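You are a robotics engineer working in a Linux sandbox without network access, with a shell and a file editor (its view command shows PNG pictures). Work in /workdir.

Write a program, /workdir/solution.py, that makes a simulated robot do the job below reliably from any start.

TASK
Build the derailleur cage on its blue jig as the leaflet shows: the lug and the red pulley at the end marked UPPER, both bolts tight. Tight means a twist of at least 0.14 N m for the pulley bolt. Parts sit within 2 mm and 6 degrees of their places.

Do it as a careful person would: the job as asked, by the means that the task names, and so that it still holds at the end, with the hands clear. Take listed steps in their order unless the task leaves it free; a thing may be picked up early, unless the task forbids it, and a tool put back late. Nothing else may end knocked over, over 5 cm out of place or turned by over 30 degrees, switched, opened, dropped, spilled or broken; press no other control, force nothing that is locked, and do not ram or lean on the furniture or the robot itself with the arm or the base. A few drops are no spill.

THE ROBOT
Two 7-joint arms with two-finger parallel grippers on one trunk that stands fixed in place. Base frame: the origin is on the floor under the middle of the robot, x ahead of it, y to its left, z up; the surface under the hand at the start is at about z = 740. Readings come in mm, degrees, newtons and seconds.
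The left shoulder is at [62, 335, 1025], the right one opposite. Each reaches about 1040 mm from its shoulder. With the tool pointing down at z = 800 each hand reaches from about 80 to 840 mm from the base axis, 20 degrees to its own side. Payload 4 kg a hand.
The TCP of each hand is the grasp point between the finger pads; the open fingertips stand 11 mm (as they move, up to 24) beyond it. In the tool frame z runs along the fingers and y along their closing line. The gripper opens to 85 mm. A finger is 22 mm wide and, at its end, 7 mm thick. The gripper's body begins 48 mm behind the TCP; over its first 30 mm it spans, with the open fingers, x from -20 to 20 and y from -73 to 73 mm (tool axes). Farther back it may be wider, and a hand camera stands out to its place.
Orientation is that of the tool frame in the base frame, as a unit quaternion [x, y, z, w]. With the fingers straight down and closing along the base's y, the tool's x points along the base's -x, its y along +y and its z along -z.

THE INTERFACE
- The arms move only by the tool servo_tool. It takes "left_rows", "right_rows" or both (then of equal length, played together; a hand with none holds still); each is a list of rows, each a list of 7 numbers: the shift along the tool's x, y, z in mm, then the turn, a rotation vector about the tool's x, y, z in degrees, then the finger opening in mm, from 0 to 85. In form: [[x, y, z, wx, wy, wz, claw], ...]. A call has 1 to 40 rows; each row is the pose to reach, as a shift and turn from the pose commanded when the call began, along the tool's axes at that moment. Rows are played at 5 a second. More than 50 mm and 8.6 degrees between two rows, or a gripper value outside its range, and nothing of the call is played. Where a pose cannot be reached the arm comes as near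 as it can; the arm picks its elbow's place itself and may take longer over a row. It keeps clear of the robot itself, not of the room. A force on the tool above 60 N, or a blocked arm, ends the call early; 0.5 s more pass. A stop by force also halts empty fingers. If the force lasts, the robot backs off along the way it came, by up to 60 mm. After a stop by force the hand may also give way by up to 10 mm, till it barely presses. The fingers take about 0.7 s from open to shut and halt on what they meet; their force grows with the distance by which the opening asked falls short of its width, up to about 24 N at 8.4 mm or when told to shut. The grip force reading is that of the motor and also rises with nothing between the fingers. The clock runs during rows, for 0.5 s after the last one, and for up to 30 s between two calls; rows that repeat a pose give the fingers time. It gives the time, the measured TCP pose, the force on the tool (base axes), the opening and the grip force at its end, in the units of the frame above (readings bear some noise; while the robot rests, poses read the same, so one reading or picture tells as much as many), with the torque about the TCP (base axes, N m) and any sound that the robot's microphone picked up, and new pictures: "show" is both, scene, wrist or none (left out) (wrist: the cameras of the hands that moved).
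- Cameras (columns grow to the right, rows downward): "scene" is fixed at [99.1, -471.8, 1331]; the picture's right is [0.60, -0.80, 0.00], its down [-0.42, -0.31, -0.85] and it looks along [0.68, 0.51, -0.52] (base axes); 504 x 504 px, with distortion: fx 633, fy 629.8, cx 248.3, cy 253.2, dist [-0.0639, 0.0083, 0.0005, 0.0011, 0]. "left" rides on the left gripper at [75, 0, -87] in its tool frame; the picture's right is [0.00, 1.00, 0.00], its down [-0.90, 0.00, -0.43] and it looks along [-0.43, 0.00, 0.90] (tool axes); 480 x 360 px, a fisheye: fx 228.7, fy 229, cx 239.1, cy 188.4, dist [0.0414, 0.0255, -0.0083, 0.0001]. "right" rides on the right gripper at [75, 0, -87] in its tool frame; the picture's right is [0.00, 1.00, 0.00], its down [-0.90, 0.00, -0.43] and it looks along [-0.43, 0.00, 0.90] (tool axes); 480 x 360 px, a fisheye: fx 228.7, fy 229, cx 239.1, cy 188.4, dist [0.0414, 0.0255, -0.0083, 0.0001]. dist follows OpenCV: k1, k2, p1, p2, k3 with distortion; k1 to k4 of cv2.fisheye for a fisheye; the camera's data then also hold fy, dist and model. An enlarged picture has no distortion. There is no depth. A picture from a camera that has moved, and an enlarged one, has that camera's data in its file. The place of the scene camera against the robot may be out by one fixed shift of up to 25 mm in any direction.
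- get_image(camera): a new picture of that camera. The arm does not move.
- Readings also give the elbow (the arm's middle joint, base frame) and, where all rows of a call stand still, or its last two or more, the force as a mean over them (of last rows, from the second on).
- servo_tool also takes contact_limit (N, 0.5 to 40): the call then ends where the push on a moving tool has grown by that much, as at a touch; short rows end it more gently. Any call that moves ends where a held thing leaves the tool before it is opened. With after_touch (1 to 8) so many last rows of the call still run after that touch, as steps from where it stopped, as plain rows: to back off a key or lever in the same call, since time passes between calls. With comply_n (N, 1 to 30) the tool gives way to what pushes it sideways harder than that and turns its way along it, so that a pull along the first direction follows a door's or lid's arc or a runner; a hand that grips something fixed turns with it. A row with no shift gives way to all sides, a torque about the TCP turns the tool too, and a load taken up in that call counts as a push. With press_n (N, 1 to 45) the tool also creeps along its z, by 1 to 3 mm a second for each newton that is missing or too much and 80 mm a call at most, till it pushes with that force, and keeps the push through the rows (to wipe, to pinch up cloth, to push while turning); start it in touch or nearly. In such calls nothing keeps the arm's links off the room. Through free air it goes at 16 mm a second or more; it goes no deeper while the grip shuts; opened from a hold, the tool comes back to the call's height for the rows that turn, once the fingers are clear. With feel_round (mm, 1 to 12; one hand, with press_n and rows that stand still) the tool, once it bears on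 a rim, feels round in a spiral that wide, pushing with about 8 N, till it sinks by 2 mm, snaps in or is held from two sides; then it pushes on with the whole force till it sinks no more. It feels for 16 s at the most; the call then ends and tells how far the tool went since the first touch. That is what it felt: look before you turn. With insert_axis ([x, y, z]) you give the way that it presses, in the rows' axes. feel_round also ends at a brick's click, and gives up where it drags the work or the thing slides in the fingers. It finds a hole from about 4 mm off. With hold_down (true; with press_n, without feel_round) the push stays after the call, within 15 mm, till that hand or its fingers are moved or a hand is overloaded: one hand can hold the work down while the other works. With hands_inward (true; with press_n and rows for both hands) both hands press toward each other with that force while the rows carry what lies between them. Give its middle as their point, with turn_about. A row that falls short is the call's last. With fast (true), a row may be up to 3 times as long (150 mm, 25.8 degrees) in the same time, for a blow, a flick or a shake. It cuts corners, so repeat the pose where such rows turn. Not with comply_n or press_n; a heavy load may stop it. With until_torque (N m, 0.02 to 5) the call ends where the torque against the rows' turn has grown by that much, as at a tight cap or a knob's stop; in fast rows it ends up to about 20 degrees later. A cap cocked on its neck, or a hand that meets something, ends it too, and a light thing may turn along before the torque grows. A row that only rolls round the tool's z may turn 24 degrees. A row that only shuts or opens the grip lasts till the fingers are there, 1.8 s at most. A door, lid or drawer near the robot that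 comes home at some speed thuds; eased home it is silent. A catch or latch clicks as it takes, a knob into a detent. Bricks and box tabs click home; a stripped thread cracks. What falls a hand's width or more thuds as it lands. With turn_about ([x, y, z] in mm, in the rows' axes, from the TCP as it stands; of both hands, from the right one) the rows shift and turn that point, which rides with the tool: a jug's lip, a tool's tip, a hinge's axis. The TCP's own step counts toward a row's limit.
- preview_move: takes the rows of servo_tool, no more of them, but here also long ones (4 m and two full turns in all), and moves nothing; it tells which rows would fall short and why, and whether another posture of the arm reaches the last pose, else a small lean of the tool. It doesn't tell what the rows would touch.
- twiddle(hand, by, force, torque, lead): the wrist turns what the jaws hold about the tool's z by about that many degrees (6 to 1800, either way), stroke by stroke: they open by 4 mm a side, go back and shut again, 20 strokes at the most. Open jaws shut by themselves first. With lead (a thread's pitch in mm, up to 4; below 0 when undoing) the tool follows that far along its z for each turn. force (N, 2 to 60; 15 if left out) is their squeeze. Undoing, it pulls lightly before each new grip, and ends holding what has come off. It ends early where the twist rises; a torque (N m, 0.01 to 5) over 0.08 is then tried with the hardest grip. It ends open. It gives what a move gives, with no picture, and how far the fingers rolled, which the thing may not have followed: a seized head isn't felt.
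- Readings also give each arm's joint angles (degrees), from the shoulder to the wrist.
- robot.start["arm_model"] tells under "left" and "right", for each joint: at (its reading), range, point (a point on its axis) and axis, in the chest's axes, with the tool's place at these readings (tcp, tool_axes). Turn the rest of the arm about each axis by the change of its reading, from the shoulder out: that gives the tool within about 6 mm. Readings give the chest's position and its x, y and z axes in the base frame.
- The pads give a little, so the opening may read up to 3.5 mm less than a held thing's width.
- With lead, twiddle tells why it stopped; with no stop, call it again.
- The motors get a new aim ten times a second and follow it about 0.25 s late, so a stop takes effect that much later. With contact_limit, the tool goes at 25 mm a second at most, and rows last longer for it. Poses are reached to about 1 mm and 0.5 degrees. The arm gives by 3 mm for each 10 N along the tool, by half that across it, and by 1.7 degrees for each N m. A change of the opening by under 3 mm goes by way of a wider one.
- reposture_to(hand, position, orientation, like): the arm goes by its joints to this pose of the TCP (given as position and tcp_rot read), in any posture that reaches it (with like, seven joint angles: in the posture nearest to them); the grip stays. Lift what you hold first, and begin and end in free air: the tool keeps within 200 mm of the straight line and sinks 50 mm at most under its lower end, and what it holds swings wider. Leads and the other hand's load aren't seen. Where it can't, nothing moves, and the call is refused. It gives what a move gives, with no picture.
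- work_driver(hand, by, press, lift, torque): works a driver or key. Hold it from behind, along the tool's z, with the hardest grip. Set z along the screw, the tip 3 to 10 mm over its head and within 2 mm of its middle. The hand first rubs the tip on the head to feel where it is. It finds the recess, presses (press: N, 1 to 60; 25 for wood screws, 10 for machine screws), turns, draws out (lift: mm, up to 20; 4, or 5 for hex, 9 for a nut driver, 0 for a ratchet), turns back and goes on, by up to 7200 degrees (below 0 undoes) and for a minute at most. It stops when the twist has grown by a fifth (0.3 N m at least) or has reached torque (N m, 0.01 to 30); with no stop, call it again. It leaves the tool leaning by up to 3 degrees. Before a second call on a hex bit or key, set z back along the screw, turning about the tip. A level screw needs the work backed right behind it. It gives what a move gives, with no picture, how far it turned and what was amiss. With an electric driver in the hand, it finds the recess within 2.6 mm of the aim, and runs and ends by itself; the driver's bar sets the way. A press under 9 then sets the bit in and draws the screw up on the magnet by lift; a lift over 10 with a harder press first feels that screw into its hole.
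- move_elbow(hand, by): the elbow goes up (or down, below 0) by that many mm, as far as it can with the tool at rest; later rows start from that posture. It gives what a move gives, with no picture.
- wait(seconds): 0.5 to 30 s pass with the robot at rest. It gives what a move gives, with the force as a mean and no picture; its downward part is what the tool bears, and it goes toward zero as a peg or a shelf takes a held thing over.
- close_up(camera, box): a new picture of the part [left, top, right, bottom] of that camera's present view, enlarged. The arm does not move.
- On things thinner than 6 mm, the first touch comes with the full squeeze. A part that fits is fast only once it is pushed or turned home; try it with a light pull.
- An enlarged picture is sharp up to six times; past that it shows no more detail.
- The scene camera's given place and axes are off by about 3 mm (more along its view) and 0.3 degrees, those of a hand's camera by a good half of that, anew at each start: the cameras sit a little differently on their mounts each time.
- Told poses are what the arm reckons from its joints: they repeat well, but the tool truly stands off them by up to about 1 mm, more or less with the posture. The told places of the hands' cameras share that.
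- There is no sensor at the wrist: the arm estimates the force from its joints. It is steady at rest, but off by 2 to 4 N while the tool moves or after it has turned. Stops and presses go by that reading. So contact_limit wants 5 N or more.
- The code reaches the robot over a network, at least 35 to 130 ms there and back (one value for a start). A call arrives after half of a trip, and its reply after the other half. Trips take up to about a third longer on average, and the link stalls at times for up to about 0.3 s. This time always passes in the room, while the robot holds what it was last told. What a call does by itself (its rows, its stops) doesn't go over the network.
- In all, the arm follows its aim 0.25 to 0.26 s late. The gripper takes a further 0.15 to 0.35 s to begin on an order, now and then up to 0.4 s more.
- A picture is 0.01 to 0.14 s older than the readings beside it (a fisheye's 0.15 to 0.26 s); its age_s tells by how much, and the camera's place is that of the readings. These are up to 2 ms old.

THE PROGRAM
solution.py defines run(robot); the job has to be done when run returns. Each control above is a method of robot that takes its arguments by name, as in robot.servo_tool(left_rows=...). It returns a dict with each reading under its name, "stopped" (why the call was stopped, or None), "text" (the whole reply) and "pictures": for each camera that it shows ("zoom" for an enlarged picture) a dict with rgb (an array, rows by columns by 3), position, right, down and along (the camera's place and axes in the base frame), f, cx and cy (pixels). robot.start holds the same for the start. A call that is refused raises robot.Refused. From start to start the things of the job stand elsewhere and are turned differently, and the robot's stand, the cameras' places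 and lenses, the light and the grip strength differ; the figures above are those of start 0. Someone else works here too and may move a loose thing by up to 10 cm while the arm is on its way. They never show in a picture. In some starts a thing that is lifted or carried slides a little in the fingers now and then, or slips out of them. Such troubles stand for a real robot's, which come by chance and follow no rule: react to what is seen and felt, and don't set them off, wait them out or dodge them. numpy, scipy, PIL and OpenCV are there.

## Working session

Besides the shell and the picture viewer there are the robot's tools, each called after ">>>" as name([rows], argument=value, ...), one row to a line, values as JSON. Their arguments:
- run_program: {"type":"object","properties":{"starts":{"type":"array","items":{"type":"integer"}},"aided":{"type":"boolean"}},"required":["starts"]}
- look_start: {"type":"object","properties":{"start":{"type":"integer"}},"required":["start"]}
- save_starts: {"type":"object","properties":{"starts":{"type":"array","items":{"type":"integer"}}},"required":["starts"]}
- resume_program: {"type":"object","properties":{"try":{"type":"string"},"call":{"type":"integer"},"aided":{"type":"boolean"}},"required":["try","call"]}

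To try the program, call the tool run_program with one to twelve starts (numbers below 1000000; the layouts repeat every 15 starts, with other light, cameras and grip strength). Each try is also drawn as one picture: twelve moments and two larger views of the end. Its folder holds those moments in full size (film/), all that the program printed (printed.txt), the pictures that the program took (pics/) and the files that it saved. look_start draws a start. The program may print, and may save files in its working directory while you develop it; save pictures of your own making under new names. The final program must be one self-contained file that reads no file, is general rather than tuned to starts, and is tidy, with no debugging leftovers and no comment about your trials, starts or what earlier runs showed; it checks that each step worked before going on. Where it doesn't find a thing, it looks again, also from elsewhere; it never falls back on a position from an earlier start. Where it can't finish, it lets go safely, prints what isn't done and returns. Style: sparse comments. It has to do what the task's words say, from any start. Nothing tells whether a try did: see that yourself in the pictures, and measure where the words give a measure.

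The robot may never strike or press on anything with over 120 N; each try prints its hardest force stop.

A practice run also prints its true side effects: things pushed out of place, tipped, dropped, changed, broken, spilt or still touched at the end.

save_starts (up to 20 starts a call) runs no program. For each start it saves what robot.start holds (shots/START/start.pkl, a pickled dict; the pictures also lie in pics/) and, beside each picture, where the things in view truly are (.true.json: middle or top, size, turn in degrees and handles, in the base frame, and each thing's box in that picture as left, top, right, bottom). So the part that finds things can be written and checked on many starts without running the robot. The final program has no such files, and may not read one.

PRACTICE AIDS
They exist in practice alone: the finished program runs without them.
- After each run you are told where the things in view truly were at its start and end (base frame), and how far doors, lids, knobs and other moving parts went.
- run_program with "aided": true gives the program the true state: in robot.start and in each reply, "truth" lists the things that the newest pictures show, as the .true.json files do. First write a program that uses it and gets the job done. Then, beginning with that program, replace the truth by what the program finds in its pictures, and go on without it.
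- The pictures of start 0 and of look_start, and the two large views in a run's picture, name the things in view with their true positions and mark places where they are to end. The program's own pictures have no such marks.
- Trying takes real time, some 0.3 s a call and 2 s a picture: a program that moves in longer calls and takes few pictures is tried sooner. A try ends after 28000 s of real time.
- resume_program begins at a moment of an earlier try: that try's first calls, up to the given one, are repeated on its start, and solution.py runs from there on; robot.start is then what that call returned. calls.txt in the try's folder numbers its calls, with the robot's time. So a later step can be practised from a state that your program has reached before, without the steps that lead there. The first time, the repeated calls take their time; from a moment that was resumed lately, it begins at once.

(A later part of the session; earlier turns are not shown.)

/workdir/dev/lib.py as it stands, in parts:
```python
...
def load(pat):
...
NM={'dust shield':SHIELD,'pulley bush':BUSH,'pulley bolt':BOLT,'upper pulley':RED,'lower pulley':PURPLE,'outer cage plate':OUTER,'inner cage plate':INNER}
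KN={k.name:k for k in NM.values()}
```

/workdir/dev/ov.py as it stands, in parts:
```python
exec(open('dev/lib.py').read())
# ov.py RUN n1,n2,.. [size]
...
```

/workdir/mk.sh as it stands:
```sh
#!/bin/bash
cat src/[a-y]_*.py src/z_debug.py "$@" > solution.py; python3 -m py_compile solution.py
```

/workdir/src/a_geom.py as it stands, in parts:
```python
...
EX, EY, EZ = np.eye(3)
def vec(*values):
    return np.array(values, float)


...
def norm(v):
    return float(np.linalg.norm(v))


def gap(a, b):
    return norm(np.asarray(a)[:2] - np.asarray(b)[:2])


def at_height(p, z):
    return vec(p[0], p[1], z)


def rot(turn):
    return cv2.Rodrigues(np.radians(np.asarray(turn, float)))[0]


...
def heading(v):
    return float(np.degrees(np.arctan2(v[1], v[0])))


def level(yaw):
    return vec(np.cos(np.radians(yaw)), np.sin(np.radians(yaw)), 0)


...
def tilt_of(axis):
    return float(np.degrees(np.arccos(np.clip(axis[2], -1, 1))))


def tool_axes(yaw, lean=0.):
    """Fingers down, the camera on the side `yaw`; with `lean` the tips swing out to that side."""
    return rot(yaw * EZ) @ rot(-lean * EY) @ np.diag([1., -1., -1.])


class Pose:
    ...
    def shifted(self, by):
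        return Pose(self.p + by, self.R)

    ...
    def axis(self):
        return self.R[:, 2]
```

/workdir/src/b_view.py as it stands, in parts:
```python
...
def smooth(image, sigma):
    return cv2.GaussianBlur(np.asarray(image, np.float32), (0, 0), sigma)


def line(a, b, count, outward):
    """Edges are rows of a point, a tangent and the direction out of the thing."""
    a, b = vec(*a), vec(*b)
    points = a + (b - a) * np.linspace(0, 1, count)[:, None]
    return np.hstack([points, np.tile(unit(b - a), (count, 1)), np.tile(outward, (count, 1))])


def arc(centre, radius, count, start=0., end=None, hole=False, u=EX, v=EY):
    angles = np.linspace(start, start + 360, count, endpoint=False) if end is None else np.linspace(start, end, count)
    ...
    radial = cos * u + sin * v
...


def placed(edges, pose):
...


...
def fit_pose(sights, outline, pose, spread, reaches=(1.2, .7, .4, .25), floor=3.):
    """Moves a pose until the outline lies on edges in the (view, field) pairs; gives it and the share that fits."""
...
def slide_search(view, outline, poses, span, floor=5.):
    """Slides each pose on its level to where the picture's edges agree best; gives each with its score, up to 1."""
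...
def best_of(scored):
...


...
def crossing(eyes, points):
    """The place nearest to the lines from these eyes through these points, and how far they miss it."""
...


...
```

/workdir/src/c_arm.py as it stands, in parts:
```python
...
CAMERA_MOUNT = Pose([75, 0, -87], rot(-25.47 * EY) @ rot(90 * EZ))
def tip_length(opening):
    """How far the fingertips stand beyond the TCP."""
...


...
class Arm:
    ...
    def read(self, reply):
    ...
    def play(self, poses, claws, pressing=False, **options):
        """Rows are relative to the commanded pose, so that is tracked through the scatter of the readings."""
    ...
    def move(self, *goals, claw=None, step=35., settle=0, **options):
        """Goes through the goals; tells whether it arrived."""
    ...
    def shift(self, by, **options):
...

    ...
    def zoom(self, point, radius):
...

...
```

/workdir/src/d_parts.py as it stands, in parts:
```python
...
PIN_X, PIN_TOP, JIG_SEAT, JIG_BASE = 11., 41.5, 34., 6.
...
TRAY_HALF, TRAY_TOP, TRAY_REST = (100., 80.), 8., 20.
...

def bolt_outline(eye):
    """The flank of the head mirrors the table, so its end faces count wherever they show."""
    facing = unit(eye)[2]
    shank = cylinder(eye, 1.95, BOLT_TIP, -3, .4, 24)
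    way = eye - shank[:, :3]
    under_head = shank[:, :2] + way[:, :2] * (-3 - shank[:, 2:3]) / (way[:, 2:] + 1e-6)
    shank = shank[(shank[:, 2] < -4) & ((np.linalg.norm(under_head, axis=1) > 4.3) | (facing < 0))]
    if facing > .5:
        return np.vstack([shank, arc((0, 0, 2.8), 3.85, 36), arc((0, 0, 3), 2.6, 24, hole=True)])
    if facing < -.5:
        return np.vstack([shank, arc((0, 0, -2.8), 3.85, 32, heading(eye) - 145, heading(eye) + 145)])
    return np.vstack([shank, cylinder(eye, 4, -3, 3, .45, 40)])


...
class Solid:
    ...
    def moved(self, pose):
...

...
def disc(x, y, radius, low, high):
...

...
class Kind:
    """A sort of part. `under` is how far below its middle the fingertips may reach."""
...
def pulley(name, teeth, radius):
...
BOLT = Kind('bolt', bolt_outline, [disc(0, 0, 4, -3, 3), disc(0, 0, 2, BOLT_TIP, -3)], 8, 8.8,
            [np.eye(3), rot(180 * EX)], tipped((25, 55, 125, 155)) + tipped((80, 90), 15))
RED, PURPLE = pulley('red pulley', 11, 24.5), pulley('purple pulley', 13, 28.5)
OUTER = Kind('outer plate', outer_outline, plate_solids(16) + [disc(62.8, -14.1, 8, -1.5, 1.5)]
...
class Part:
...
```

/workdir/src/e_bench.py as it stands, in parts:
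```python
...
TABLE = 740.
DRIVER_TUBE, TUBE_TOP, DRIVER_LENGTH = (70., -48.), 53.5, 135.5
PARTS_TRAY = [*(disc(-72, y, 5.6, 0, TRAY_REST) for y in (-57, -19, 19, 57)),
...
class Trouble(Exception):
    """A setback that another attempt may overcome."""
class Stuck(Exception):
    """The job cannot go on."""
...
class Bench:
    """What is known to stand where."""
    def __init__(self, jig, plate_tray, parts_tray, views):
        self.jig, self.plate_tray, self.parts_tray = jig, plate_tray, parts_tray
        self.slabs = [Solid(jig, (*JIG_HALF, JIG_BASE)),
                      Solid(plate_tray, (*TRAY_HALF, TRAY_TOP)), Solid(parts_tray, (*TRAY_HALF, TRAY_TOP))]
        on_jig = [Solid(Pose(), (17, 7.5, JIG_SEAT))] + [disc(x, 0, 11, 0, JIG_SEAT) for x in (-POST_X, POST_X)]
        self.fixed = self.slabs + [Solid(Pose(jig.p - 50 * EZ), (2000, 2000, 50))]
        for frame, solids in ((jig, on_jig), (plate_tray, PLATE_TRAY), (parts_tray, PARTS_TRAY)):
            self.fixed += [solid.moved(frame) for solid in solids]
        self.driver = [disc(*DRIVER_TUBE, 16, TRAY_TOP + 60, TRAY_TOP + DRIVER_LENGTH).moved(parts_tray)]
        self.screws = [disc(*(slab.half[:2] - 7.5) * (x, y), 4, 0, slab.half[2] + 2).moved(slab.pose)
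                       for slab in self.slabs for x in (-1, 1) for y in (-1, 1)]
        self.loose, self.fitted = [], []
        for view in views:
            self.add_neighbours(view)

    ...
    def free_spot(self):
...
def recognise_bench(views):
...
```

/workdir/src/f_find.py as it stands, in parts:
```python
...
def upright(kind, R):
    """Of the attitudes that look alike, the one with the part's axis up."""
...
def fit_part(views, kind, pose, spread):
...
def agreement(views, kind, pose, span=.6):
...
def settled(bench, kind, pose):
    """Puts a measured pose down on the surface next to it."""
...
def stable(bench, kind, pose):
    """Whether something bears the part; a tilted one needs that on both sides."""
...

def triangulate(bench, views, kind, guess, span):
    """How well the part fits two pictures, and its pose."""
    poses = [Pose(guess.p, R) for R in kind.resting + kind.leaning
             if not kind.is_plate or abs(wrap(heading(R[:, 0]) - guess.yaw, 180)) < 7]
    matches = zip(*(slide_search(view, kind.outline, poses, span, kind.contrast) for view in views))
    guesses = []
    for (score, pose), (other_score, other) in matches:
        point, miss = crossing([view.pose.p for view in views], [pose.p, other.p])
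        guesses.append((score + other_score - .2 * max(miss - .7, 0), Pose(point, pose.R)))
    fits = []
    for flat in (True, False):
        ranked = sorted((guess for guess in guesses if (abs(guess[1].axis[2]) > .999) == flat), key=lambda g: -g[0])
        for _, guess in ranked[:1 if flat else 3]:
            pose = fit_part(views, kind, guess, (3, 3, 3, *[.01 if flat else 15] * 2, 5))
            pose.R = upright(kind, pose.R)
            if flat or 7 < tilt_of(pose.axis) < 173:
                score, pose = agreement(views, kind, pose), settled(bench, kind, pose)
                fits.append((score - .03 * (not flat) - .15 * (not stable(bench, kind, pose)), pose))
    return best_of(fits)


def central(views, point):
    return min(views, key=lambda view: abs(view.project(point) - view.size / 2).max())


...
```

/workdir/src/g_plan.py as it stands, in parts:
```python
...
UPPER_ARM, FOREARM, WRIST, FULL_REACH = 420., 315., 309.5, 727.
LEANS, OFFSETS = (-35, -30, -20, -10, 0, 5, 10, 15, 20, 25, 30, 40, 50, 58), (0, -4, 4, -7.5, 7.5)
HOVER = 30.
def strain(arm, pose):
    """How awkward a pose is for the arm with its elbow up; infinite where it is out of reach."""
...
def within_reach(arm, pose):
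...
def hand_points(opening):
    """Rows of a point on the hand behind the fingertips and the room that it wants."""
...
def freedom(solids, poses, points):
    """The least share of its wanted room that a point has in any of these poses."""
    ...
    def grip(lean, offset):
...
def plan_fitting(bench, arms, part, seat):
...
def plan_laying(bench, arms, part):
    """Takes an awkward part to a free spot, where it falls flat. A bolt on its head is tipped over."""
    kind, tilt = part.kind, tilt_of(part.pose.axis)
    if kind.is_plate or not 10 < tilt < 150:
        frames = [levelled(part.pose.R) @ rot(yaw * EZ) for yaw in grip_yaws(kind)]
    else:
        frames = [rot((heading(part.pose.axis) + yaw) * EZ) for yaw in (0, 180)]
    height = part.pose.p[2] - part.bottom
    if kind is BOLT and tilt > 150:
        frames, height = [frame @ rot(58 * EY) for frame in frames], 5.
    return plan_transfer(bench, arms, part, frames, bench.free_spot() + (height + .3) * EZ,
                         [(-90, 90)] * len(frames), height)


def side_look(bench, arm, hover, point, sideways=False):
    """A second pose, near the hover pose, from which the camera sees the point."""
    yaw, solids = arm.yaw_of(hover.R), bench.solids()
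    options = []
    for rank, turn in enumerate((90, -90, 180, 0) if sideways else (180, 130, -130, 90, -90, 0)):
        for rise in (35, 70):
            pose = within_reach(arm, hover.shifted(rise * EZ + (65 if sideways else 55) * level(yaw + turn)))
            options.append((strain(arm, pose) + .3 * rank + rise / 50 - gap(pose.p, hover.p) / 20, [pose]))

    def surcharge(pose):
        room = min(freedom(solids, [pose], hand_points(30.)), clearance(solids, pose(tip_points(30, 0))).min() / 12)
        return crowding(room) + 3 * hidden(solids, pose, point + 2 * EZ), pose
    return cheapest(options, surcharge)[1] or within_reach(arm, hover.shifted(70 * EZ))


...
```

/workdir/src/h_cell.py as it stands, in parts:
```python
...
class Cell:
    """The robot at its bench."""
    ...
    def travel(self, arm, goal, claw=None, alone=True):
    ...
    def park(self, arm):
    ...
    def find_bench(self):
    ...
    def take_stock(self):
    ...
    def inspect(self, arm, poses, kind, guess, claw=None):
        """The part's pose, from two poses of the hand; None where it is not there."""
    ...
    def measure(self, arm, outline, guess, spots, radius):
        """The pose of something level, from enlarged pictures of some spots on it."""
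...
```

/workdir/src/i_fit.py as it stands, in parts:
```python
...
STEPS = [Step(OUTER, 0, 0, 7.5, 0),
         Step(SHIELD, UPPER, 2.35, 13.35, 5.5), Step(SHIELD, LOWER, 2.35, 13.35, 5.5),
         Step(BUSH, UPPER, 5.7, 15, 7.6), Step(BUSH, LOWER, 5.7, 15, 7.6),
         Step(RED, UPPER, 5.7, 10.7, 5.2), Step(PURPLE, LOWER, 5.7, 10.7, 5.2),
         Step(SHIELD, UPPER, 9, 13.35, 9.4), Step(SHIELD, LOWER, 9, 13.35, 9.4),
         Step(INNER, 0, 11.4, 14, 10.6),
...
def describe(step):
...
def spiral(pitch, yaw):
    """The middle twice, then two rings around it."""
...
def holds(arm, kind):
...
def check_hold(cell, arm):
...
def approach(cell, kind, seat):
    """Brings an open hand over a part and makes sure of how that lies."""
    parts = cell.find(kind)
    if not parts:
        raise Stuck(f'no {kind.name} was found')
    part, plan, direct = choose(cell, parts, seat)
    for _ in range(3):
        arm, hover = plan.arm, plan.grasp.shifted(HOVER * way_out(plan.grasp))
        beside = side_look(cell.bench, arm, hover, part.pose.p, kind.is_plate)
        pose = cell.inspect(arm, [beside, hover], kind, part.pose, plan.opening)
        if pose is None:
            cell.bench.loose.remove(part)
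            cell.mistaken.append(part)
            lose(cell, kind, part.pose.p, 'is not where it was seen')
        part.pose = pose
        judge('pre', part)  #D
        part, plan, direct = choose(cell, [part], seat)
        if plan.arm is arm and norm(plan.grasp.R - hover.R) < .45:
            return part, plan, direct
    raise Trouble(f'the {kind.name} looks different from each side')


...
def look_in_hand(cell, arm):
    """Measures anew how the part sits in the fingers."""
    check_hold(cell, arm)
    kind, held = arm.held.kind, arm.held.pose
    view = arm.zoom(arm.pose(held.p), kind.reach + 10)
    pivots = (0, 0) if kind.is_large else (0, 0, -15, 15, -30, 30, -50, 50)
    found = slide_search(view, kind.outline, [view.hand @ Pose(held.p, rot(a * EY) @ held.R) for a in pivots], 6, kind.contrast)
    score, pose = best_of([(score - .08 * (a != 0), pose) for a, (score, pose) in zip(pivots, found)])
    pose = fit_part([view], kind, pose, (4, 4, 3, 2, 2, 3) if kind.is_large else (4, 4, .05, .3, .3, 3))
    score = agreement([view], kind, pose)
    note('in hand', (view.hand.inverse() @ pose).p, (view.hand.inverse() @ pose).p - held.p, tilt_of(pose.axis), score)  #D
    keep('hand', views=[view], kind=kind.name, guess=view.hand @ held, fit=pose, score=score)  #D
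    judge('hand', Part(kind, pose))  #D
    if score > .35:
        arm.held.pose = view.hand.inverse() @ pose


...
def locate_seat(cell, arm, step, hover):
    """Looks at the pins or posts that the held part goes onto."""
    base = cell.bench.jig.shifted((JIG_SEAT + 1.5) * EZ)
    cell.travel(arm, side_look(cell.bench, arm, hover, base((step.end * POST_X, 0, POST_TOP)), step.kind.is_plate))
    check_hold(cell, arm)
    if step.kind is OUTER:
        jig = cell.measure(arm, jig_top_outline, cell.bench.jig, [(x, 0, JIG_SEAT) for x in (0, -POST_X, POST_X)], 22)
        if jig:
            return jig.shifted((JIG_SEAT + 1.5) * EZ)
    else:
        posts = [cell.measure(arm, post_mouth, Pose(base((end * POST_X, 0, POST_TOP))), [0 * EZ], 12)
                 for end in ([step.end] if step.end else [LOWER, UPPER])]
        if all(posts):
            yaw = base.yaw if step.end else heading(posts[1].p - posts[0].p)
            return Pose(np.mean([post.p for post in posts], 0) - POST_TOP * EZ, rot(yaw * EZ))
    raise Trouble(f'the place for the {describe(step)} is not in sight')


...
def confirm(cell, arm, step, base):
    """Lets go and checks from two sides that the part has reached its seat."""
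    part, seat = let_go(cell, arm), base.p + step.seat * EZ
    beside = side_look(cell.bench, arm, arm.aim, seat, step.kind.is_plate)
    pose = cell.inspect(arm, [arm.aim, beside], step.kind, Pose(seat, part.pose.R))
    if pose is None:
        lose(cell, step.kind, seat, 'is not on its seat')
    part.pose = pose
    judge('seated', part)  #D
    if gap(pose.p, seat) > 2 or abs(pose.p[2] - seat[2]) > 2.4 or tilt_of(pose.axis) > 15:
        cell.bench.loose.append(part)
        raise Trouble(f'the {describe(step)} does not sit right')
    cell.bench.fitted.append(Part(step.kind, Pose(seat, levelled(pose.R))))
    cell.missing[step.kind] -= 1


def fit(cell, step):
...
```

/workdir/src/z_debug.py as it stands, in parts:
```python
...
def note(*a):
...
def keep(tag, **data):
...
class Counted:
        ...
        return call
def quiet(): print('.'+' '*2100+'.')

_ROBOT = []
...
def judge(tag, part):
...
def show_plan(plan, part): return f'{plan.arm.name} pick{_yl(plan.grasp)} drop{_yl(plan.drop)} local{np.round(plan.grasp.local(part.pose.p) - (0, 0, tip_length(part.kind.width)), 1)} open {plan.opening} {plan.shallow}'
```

View /workdir/pics/a.png

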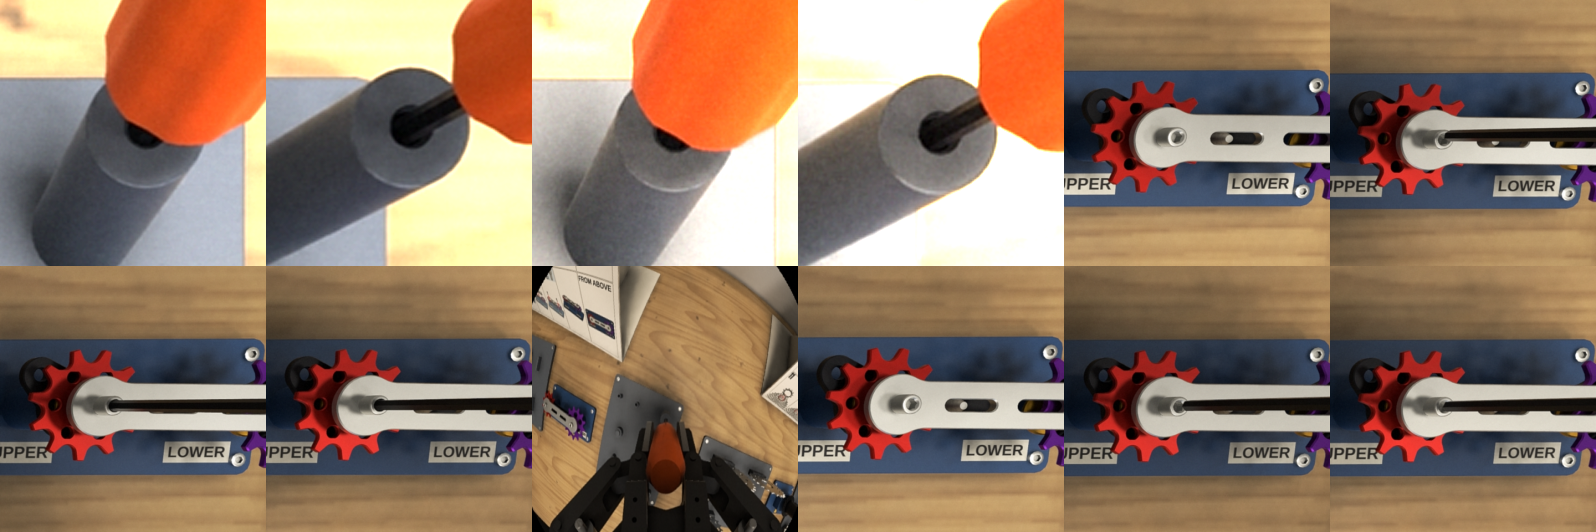

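```bash
cd /workdir; cat > src/k_bolts.py <<'E'
# ---------------------------------------------------------------- screwing the bolts in

PITCH, HEAD_HOME = .8, JIG_SEAT + 17.3
HANDLE_GRIP, TURN_STEP = 90., 5.


def finger_stroke(arm, head, yaw):
    """Turns the head clockwise by two thirds of a turn, and comes back with open fingers."""
    rows = [(turn, 0, 16) for turn in range(24, 121, 24)] + [(120, 0, 0)] * 2
    rows += [(turn, .8, 0) for turn in range(120, -121, -24)] + [(-120, .8, 16)] * 2
    rows += [(turn, 0, 16) for turn in range(-120, 1, 24)]
    grasp = head + (tip_length(BOLT.width) - 1) * EZ
    arm.move(Pose(grasp, tool_axes(yaw)), claw=16, step=4, contact_limit=10)
    poses = [Pose(arm.aim.p - sink * EZ, arm.aim.R @ rot(-.998 * turn * EZ)) for turn, sink, _ in rows]
    if arm.play(poses, [claw for _, _, claw in rows])['stopped']:
        arm.grip(16, 16)
        raise Trouble('the fingers met something while turning the bolt')


def run_in(cell, bolt):
    """Spins a bolt down with the fingers until its head is seen to be on the plate."""
    bench, home = cell.bench, TABLE + HEAD_HOME
    arm = min(cell.arms, key=lambda arm: gap(arm.shoulder, bolt.pose.p) + 8 * arm.parked)
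    yaw = heading(bolt.pose.p - arm.shoulder)
    for attempt in range(5):
        hover = within_reach(arm, Pose(bolt.pose.p + (tip_length(BOLT.width) + HOVER) * EZ, tool_axes(yaw)))
        try:
            head = cell.inspect(arm, [side_look(bench, arm, hover, bolt.pose.p), hover], HEAD, bolt.pose, 16)
            if head is None or gap(head.p, bolt.pose.p) > 5:
                raise Trouble('the head of the bolt is not in sight')
            judge('head', Part(BOLT, head))  #D
            if attempt and head.p[2] < home + 2.3:
                bolt.pose.p = at_height(head.p, home)
                return
            for stroke in range(11):
                sunk = min(stroke * PITCH * 2 / 3, bolt.pose.p[2] - home)
                finger_stroke(arm, at_height(head.p, bolt.pose.p[2] - sunk), yaw)
        except Trouble as trouble:
            print(f'Trying again: {trouble}.')
        arm.move(hover, step=8)
    raise Stuck('a bolt does not run into its thread')


def driver_grip(lean):
    """The driver's pose in the hand."""
    R = tool_axes(0, lean).T
    return Pose(5 * EZ - HANDLE_GRIP * R[:, 2], R)


def hand_for(held, tip, yaw):
    """The pose of the hand that stands the driver upright on this point."""
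    R = tool_axes(yaw, heading((held.p[2] - 5, -held.p[0])))
    return Pose(tip - R @ held.p, R)


def sweep(bench, arm, held, tip, lift):
    """The longest run of yaws, clockwise, at which the hand can hold the driver on this point."""
    solids, runs = bench.fixed, [[]]
    for yaw in heading(tip - arm.shoulder) - np.arange(-65, 66, TURN_STEP):
        pose = hand_for(held, tip, yaw)
        if strain(arm, pose) + strain(arm, pose.shifted(lift * EZ)) < np.inf and freedom(solids, [pose], hand_points(45)) > 1:
            runs[-1].append(yaw)
        else:
            runs.append([])
    return max(runs, key=len)


def take_driver(cell, heads):
    """Draws the driver with the arm and lean that turn it furthest; gives the arm, the tube's mouth and the yaw."""
    bench = cell.bench
    mouth = bench.parts_tray((*DRIVER_TUBE, TUBE_TOP))
    options = []
    for arm, lean in product(cell.arms, range(8, 37, 4)):
        yaws = sweep(bench, arm, driver_grip(lean), mouth - TUBE_DEPTH * EZ, TUBE_DEPTH + 15)
        steps = min(len(sweep(bench, arm, driver_grip(lean), head, 15)) for head in heads)
        if yaws:
            merit = min(steps, 23) + min(len(yaws), 13) - lean / 10 - gap(arm.shoulder, mouth) / 50
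            options.append((merit, (arm, driver_grip(lean), yaws[len(yaws) // 3])))
    if not options:
        raise Stuck('the driver is out of reach')
    arm, held, yaw = best_of(options)[1]
    note('driver', arm.name, held.p, yaw, best_of(options)[0])  #D
    over = within_reach(arm, hand_for(held, mouth + 40 * EZ, yaw))
    cell.travel(arm, side_look(bench, arm, over, mouth, 130), 46)
    tube = cell.measure(arm, tube_mouth, Pose(mouth), [0 * EZ], 25)
    mouth = tube.p if tube else mouth
    cell.travel(arm, within_reach(arm, hand_for(held, mouth + 40 * EZ, yaw)))
    if arm.move(hand_for(held, mouth - TUBE_DEPTH * EZ, yaw), step=8, contact_limit=12):
        arm.grip(0, 0)
    if not holds(arm, DRIVER):
        arm.move(over, claw=46, step=10)
        raise Trouble('the fingers missed the driver')
    arm.held, bench.driver = Part(DRIVER, held), []
    cell.last_seen[DRIVER] = mouth
    arm.shift((TUBE_DEPTH + 15) * EZ, step=6)
    check_hold(cell, arm)
    return arm, mouth, yaw


def sight_bit(arm, watcher, z, span):
    """Corrects where the tip is in the hand from the other hand's picture, given the tip's height."""
    guess = Pose(at_height(arm.pose(arm.held.pose.p), z))
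    view = watcher.zoom(guess.p, 20)
    score, pose = slide_search(view, bit_outline, [guess], span)[0]
    pose = fit_pose([(view, -smooth(view.rgb.mean(2), .8))], bit_outline, pose, (5, 5, .01, 2, 2, .01))[0]
    note('bit', pose.p - guess.p, score)  #D
    keep('bit', views=[view], outline='bit_outline', fit=pose, score=score)  #D
    if score < .45:
        raise Trouble('the tip of the driver is not in sight')
    arm.held.pose.p += (pose.p - guess.p) @ arm.pose.R
    return pose.p


def set_bit(arm, watcher, socket, yaw):
    """Stands the bit on the middle of the head."""
    for _ in range(5):
        arm.move(hand_for(arm.held.pose, socket + 3 * EZ, yaw), step=3)
        arm.shift(-14 * EZ, step=1, contact_limit=7, pressing=True)
        judge_bolts(arm, socket)  #D
        if gap(sight_bit(arm, watcher, socket[2], 5), socket) < .6:
            return
        socket = at_height(socket, socket[2])
        arm.shift(5 * EZ, step=2)


def twist_home(arm, socket, yaws, idle):
    """Turns clockwise in steps under a light push; gives the twist reached and the last yaw."""
    twists = []
    for yaw in yaws:
        tip = at_height(socket, arm.pose(arm.held.pose.p)[2] - 3)
        arm.move(hand_for(arm.held.pose, tip, yaw), pressing=True, settle=1)
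        twists.append(arm.torque[2] - idle)
        judge_bolts(arm, socket, round(yaw), twists[-1])  #D
        if sum(twists[-4:-1]) > 3 * .21 and twists[-1] > .2 or sum(twists[-6:]) > 6 * .19:
            return float(np.mean(twists[-3:])), yaw
    return 0., yaws[-1]


def tighten(cell, arm, head):
    watcher, top = cell.other(arm), head + 3 * EZ
    R = tool_axes(-15 * watcher.side, 20)
    stand = Pose(top + (0, 195 * watcher.side, 185) - R @ CAMERA_MOUNT.p, R)
    yaws = sweep(cell.bench, arm, arm.held.pose, top, 15)
    if len(yaws) < 14:
        raise Stuck('the driver cannot be turned over a bolt')
    cell.travel(arm, hand_for(arm.held.pose, top + 15 * EZ, yaws[len(yaws) // 2]))
    cell.travel(watcher, within_reach(watcher, stand), 0., alone=False)
    idle = []
    for yaw in yaws[len(yaws) // 2 + 1:][:5]:
        arm.move(hand_for(arm.held.pose, top + 15 * EZ, yaw), settle=1)
        idle.append(arm.torque[2])
    note('idle', idle)  #D
    for _ in range(8):
        socket = cell.measure(watcher, head_face, Pose(top), [0 * EZ], 20)
        if socket is None:
            raise Trouble('the head of the bolt is not in sight')
        arm.move(*(hand_for(arm.held.pose, socket.p + lift * EZ, yaws[0]) for lift in (15, 4)), step=6, contact_limit=9)
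        check_hold(cell, arm)
        sight_bit(arm, watcher, arm.pose(arm.held.pose.p)[2], 9)
        set_bit(arm, watcher, socket.p, yaws[0])
        twist, yaw = twist_home(arm, socket.p, yaws[1:], np.mean(idle))
        tip = arm.pose(arm.held.pose.p)
        arm.move(*(hand_for(arm.held.pose, tip + lift * EZ, yaw + 10) for lift in (0, 6)), step=1.5)
        arm.shift(11 * EZ)
        if twist:
            return twist
    raise Stuck('a bolt does not come tight')


def return_driver(cell, arm, mouth, yaw):
    cell.travel(arm, hand_for(arm.held.pose, mouth + 15 * EZ, yaw))
    for offset in spiral(2.2, yaw)[1:]:
        check_hold(cell, arm)
        arm.move(hand_for(arm.held.pose, mouth + offset + 6 * EZ, yaw), step=4)
        arm.shift(-22 * EZ, step=2, contact_limit=8, pressing=True)
        note('tube', offset, arm.pose(arm.held.pose.p) - mouth, arm.force)  #D
        if arm.pose(arm.held.pose.p)[2] < mouth[2] - 8:
            break
        arm.shift(6 * EZ, step=4)
    else:
        raise Trouble('the driver does not go into its holder')
    for _ in range(2):
        arm.shift((mouth[2] - TUBE_DEPTH - arm.aim(arm.held.pose.p)[2]) * EZ, step=3, contact_limit=10, pressing=True)
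    note('tube end', arm.pose(arm.held.pose.p) - mouth, arm.force)  #D
    cell.bench.driver, arm.held = Part(DRIVER, Pose(mouth - TUBE_DEPTH * EZ)).solids, None
    arm.grip(46, 46)
    arm.move(arm.aim.shifted(55 * EZ), within_reach(arm, arm.aim.shifted(95 * EZ)), step=12)


def retried(action, *arguments):
    for _ in range(3):
        try:
            return action(*arguments)
        except Trouble as trouble:
            print(f'Trying again: {trouble}.')
    raise Stuck('three attempts failed')


def tighten_bolts(cell):
    heads = [part.pose.p for part in cell.bench.fitted if part.kind is BOLT]
    arm, mouth, yaw = retried(take_driver, cell, heads)
    as_drawn = arm.held.pose.p.copy()
    for head in sorted(heads, key=lambda head: gap(head, mouth)):
        print(f'A bolt is tight, at about {retried(tighten, cell, arm, head):.2f} N m.')
    note('tip change', arm.held.pose.p - as_drawn)  #D
    arm.held.pose.p[1] = 0
    retried(return_driver, cell, arm, mouth, yaw - 12)


E
python3 - <<'E'
p='src/d_parts.py';s=open(p).read()
s=s.replace('''def bolt_outline(eye):''','''def head_face(eye):
    return np.vstack([arc((0, 0, -.2), 3.85, 36), arc((0, 0, 0), 2.55, 24, hole=True)])


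def head_outline(eye):
    return placed(head_face(eye), Pose(3 * EZ))


def bit_outline(eye):
    out = level(heading(eye) + 90)
    flanks = [line(2.15 * side * out + 1.5 * EZ, 2.15 * side * out + 14 * EZ, 12, side * out) for side in (-1, 1)]
    return np.vstack([*flanks, arc((0, 0, 0), 2.1, 14, heading(eye) - 50, heading(eye) + 50)])


def tube_mouth(eye):
    return np.vstack([arc((0, 0, 0), 9.8, 48), arc((0, 0, 0), 3.9, 14, heading(eye) - 120, heading(eye) + 120, True)])


def bolt_outline(eye):''').replace("np.vstack([shank, arc((0, 0, 2.8), 3.85, 36), arc((0, 0, 3), 2.6, 24, hole=True)])","np.vstack([shank, head_outline(eye)])")
s=s.replace("RED, PURPLE = pulley(","""HEAD = Kind('bolt head', head_outline, BOLT.solids, 8, 1, [np.eye(3)])
DRIVER = Kind('driver', bit_outline, [disc(0, 0, 13.5, 64, 135.5), disc(0, 0, 2.5, 0, 64)], 26, 13, [np.eye(3)])
RED, PURPLE = pulley(""")
open(p,'w').write(s)
p='src/e_bench.py';s=open(p).read()
s=s.replace("DRIVER_TUBE, TUBE_TOP, DRIVER_LENGTH = (70., -48.), 53.5, 135.5","DRIVER_TUBE, TUBE_TOP, TUBE_DEPTH = (70., -48.), 53.5, 45.")
s=s.replace("[disc(*DRIVER_TUBE, 16, TRAY_TOP + 60, TRAY_TOP + DRIVER_LENGTH).moved(parts_tray)]","Part(DRIVER, parts_tray @ Pose((*DRIVER_TUBE, TUBE_TOP - TUBE_DEPTH))).solids")
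open(p,'w').write(s)
p='src/f_find.py';s=open(p).read()
a=s.index("def triangulate");b=s.index("def central")
s=s[:a]+'''def matches(views, kind, poses, span):
    """Scores and places at which each of these poses fits both pictures best."""
    found = []
    for (score, pose), (other_score, other) in zip(*(slide_search(view, kind.outline, poses, span, kind.contrast)
                                                     for view in views)):
        point, miss = crossing([view.pose.p for view in views], [pose.p, other.p])
        found.append((score + other_score - .2 * max(miss - .7, 0), Pose(point, pose.R)))
    return found


def triangulate(bench, views, kind, guess, span):
    """How well the part fits two pictures, and its pose."""
    attitudes = kind.resting + kind.leaning
    if kind.is_plate:
        attitudes = [rot((guess.yaw + turn) * EZ) @ R for R in attitudes if abs(R[0, 0]) > .9999
                     for turn in np.arange(-6, 7)]
    guesses = matches(views, kind, [Pose(guess.p, R) for R in attitudes], span)
    fits = []
    for flat in (True, False):
        ranked = sorted((guess for guess in guesses if (abs(guess[1].axis[2]) > .999) == flat), key=lambda g: -g[0])
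        for _, guess in ranked[:2 if flat else 3]:
            pose = fit_part(views, kind, guess, (3, 3, 3, *[.01 if flat else 15] * 2, 5))
            pose.R = upright(kind, pose.R)
            if flat or 7 < tilt_of(pose.axis) < 173:
                score, pose = agreement(views, kind, pose), settled(bench, kind, pose)
                fits.append((score - .04 * (not flat) - .15 * (not stable(bench, kind, pose)), pose))
    return best_of(fits)


'''+s[b:]
open(p,'w').write(s)
p='src/g_plan.py';s=open(p).read()
s=s.replace("def side_look(bench, arm, hover, point, sideways=False):","def side_look(bench, arm, hover, point, sideways=0):").replace("(65 if sideways else 55) * level","(sideways or 55) * level")
s=s.replace("for rise in (35, 70):","for rise in (25, 70):")
s=s.replace("frames, height = [frame @ rot(58 * EY) for frame in frames], 5.","frames, height = [frame @ rot(58 * EY) for frame in frames], 4.8")
s=s.replace("(0, -4, 4, -7.5, 7.5)","(0, -4, 4, -7.8, 7.8)")
open(p,'w').write(s)
p='src/i_fit.py';s=open(p).read()
s=s.replace("side_look(cell.bench, arm, hover, part.pose.p, kind.is_plate)","side_look(cell.bench, arm, hover, part.pose.p, 110 if kind is BOLT else 65 * kind.is_plate)")
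s=s.replace("POST_TOP)), step.kind.is_plate))","POST_TOP)), 65 * step.kind.is_plate))").replace("seat, step.kind.is_plate)","seat, 65 * step.kind.is_plate)")
s=s.replace("[arm.aim, beside], step.kind, Pose","[arm.aim, beside], HEAD if step.kind is BOLT else step.kind, Pose")
s=s.replace("(4, 4, 3, 2, 2, 3) if kind.is_large","(4, 4, .3, 2, 2, 3) if kind.is_large")
open(p,'w').write(s)
p='src/z_debug.py';s=open(p).read()
s+='''def judge_bolts(arm, socket, *a):
    r = _ROBOT[0]; o = []
    if r.truth:
        r.get_image(camera='left' if arm.name == 'right' else 'right')
        o = [(t['name'][:3], int(t['yaw']), t['tilt'], int(t['foot_top_z'][0])) for t in r.truth if t['name'] in ('outer cage plate', 'hex driver') or t['name'] == 'pulley bolt' and gap(t['centre'], socket) < 9]
    note('  turn', *a, np.round(arm.pose(arm.held.pose.p) - socket, 1), arm.force, *o)
'''
open(p,'w').write(s)
p='dev/lib.py';s=open(p).read()
s=s.replace("for k in NM.values()}","for k in [*NM.values(),HEAD,DRIVER]}")
open(p,'w').write(s)
E
cat > dev/m1.py <<'E'
def run(robot):
    robot=Counted(robot)
    cell=Cell(robot)
    try:
        cell.find_bench();b=cell.bench;note(b.jig.p,b.jig.yaw,len(b.fixed));cell.take_stock()
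        for step in STEPS:
            note('=====',describe(step),_time.process_time())
            fit(cell,step)
            if step.kind is BOLT:run_in(cell,b.fitted[-1])
        note('===== driver')
        tighten_bolts(cell)
        for arm in cell.arms:cell.park(arm)
        print('DONE')
    except (Stuck,Trouble) as e: print('STUCK',e)
    quiet()
E
sed -i "s/def quiet(): print('.'+' '\*2100+'.')/def quiet(): print('.'+' '*2600+'.')/" src/z_debug.py
./mk.sh dev/m1.py
cat > /tmp/v.py <<'E'
exec(open('dev/lib.py').read())
B=recognise_bench(load('024_start11')[0]['views']);B=Bench(*[p.shifted(100*EY) for p in (B.jig,B.plate_tray,B.parts_tray)],[])
for d in load('025_start10'):
    if d['tag']=='inspect' and d['n'] in (41,68,72,280,288,292,303,311,444):
        k=KN[d['kind']] if d['n']<444 else HEAD
        s,p=triangulate(B,d['views'],k,d['guess'],7);print(d['n'],round(s,2),p.p,round(p.yaw),tilt_of(p.axis))
class Rb:start=pickle.load(open('shots/0/start.pkl','rb'))
cell=Cell(Rb);B=cell.bench=recognise_bench(load('024_start0')[0]['views'])
p=Part(BOLT,Pose((791.3,-204.3,751),rot(180*EX)));c,pl=plan_laying(B,cell.arms,p);print(c,pl and show_plan(pl,p))
seat=B.jig@Pose((-46,0,57.5))
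for yaw in range(0,360,45):
    p=Part(BOLT,Pose(B.free_spot()+4*EZ,rot(yaw*EZ)@rot(90*EY)));c,pl=plan_fitting(B,cell.arms,p,seat);print(yaw,c,pl and show_plan(pl,p))
E
python3 /tmp/v.py
```

```text
41 0.78 [597.57 309.08 761.5 ] 90 2.522608571055896e-05
68 0.79 [638.02 129.76 775.37] 90 4.26886823125797e-06
72 0.78 [638.02 129.69 775.86] 90 4.1773880320684304e-05
280 0.74 [740.81  66.24 752.  ] 0 9.075738350724584e-06
288 0.78 [740.63  66.21 752.  ] 0 1.129436371961277e-05
292 0.73 [759.4  -33.81 752.  ] 0 8.144481502960801e-06
303 0.67 [759.54 -34.41 752.  ] 0 1.2074182697257333e-06
311 0.72 [740.82  65.67 752.  ] 0 4.7536104815230715e-06
444 0.53 [640.01 175.95 797.3 ] 0 9.195423586105984e-06
4.768233628674627 right pick(120, -43) drop(90, 15) local[ 7.8 -0.   0.1] open 16 False
0 inf None
45 6.071110874688695 left pick(-135, 60) drop(105, -30) local[-7.8  0.   0.7] open 16 False
90 inf None
135 6.101752975993633 right pick(-45, 60) drop(150, -30) local[-7.8 -0.   0.7] open 16 False
180 inf None
225 6.137615727294 left pick(45, 60) drop(105, -30) local[-7.8  0.   0.7] open 16 False
270 inf None
315 inf None
```

```bash
cd /workdir; cat > /tmp/v.py <<'E'
exec(open('dev/lib.py').read())
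class Rb:start=pickle.load(open('shots/0/start.pkl','rb'))
cell=Cell(Rb);B=cell.bench=recognise_bench(load('024_start0')[0]['views']);arm=cell.arms[1]
for spot in (vec(538,-20,765),vec(438,30,765),vec(538,130,765)):
  for yaw in range(-90,151,30):
    pose=Pose(spot,tool_axes(yaw,58));way = pose.p - WRIST * pose.axis - arm.shoulder;reach=norm(way)
    dip = np.degrees(np.arccos((reach ** 2 + FOREARM ** 2 - UPPER_ARM ** 2) / (2 * reach * FOREARM)))
    wrist = (rot(heading(way) * EZ) @ rot((tilt_of(way / reach) + dip) * EY)).T @ pose.R
    print(spot,yaw,*map(round,(reach,heading(wrist[:, 2]), tilt_of(wrist[:, 2]), heading(wrist[2]))),round(freedom(B.solids(),[pose],hand_points(16)),2))
E
python3 /tmp/v.py
```

```text
/tmp/v.py:7: RuntimeWarning: invalid value encountered in arccos
  dip = np.degrees(np.arccos((reach ** 2 + FOREARM ** 2 - UPPER_ARM ** 2) / (2 * reach * FOREARM)))
Traceback (most recent call last):
  File "/tmp/v.py", line 9, in <module>
    print(spot,yaw,*map(round,(reach,heading(wrist[:, 2]), tilt_of(wrist[:, 2]), heading(wrist[2]))),round(freedom(B.solids(),[pose],hand_points(16)),2))
    ~~~~~^^^^^^^^^^^^^^^^^^^^^^^^^^^^^^^^^^^^^^^^^^^^^^^^^^^^^^^^^^^^^^^^^^^^^^^^^^^^^^^^^^^^^^^^^^^^^^^^^^^^^^^^^^^^^^^^^^^^^^^^^^^^^^^^^^^^^^^^^^^^^^^^
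ValueError: cannot convert float NaN to integer
```

>>> run_program(starts=[10,7], aided=true)

```text
start 10: the program ran to its end; ended at 788 s after 479 calls; force stops 0; side effects: none; picture: runs/026_start10/film.png
truly, at the start (base frame, mm): outer cage plate middle [601.0, 314.0, 767.0], turned -90.0 degrees; inner cage plate middle [698.0, 314.0, 761.0], turned -87.0 degrees; upper pulley middle [658.0, -15.0, 762.0], turned -90.0 degrees; pulley bush middle [610.0, -15.0, 762.0], turned -90.0 degrees; dust shield middle [576.0, 2.0, 761.0], turned -90.0 degrees; dust shield middle [576.0, -74.0, 761.0], turned -90.0 degrees; lower pulley middle [658.0, -93.0, 762.0], turned -90.0 degrees; pulley bush middle [610.0, -95.0, 762.0], turned -90.0 degrees; dust shield middle [576.0, -36.0, 761.0], turned -90.0 degrees; dust shield middle [576.0, -112.0, 761.0], turned -89.0 degrees; pulley bolt middle [740.0, 66.0, 747.0], turned -81.0 degrees; pulley bolt middle [759.0, -34.0, 747.0], turned -26.0 degrees; nineteen tooth sprocket middle [578.0, -256.0, 788.0], turned 90.0 degrees; hex driver middle [718.0, -103.0, 815.0], turned -90.0 degrees; seventeen tooth sprocket middle [633.0, -256.0, 784.0], turned 90.0 degrees; twenty-five tooth sprocket middle [687.0, -257.0, 801.0], turned 90.0 degrees
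truly, at the end (base frame, mm): outer cage plate middle [703.0, 132.0, 747.0], turned -80.0 degrees; inner cage plate middle [700.0, 127.0, 754.0], turned -80.0 degrees; upper pulley middle [693.0, 172.0, 748.0], turned -19.0 degrees; dust shield middle [693.0, 172.0, 744.0], turned -65.0 degrees; lower pulley middle [708.0, 82.0, 747.0], turned -68.0 degrees; dust shield middle [708.0, 82.0, 744.0], turned -98.0 degrees; pulley bolt middle [693.0, 172.0, 753.0], turned -70.0 degrees; fifteen tooth sprocket middle [578.0, -372.0, 780.0], turned 90.0 degrees; nineteen tooth sprocket middle [578.0, -256.0, 788.0], turned 90.0 degrees; twenty-one tooth sprocket middle [633.0, -372.0, 793.0], turned 90.0 degrees; seventeen tooth sprocket middle [633.0, -256.0, 784.0], turned 90.0 degrees; twenty-three tooth sprocket middle [688.0, -372.0, 797.0], turned 90.0 degrees; twenty-five tooth sprocket middle [687.0, -257.0, 801.0], turned 90.0 degrees; thirteen tooth sprocket middle [556.0, -640.0, 765.0], turned -99.0 degrees; cassette spacer middle [628.0, -640.0, 765.0], turned -90.0 degrees; hex driver middle [718.0, -102.0, 815.0], turned -105.0 degrees
                                                                                                                                                                                                                                                                                                                                                                                                                                                                                                                                                                                                                                                                                                                                                                                                                                                                                                                                                                                                                                                                                                                                                                                                                                                                               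                                                                                                                                                                                                                                                                                                                                                                                                                                                                                                                                                                                                                                                                                                                                                                                                                                                                                                                                                                                                                                                                                                                                                                                                                                                                                                                   .

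start 7: the program ran to its end; ended at 899 s after 555 calls; force stops 0; side effects: none; picture: runs/026_start7/film.png
truly, at the start (base frame, mm): outer cage plate middle [601.0, 214.0, 767.0], turned -90.0 degrees; inner cage plate middle [693.0, 215.0, 761.0], turned -90.0 degrees; upper pulley middle [658.0, -115.0, 762.0], turned -90.0 degrees; pulley bush middle [711.0, -111.0, 750.0], turned -90.0 degrees; dust shield middle [576.0, -98.0, 761.0], turned -90.0 degrees; dust shield middle [576.0, -174.0, 761.0], turned -90.0 degrees; lower pulley middle [658.0, -193.0, 762.0], turned -90.0 degrees; pulley bush middle [610.0, -195.0, 762.0], turned -90.0 degrees; dust shield middle [576.0, -136.0, 761.0], turned -90.0 degrees; dust shield middle [576.0, -212.0, 761.0], turned -90.0 degrees; pulley bolt middle [678.0, -60.0, 747.0], turned 88.0 degrees; pulley bolt middle [806.0, -116.0, 747.0], turned 100.0 degrees; nineteen tooth sprocket middle [578.0, -356.0, 788.0], turned 90.0 degrees; hex driver middle [718.0, -203.0, 815.0], turned -90.0 degrees; seventeen tooth sprocket middle [633.0, -356.0, 784.0], turned 90.0 degrees; leaflet middle [887.0, 140.0, 873.0], turned -81.0 degrees
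truly, at the end (base frame, mm): outer cage plate middle [563.0, 48.0, 747.0], turned -103.0 degrees; inner cage plate middle [559.0, 45.0, 753.0], turned -103.0 degrees; upper pulley middle [569.0, 90.0, 747.0], turned -60.0 degrees; lower pulley middle [548.0, -1.0, 747.0], turned -11.0 degrees; dust shield middle [569.0, 89.0, 744.0], turned -87.0 degrees; pulley bolt middle [570.0, 89.0, 753.0], turned 90.0 degrees; pulley bolt middle [549.0, -1.0, 753.0], turned 116.0 degrees; nineteen tooth sprocket middle [578.0, -356.0, 788.0], turned 90.0 degrees; fifteen tooth sprocket middle [578.0, -472.0, 780.0], turned 90.0 degrees; seventeen tooth sprocket middle [633.0, -356.0, 784.0], turned 90.0 degrees; twenty-one tooth sprocket middle [633.0, -472.0, 793.0], turned 90.0 degrees; twenty-five tooth sprocket middle [687.0, -357.0, 801.0], turned 90.0 degrees; twenty-three tooth sprocket middle [688.0, -472.0, 797.0], turned 90.0 degrees; hex driver middle [717.0, -203.0, 816.0], turned -18.0 degrees
                                                                                                                                                                                                                                                                                                                                                                                                                                                                                                                                                                                                                                                                                                                                                                                                                                                                                                                                                                                                                                                                                                                                                                                                                                                                                                                                                                                                                                      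                                                                                                                                                                                                                                                                                                                                                                                                                                                                                                                                                                                                                                                                                                                                                                                                                                                                                                                                                                                                                                                                                                                                                            .
```

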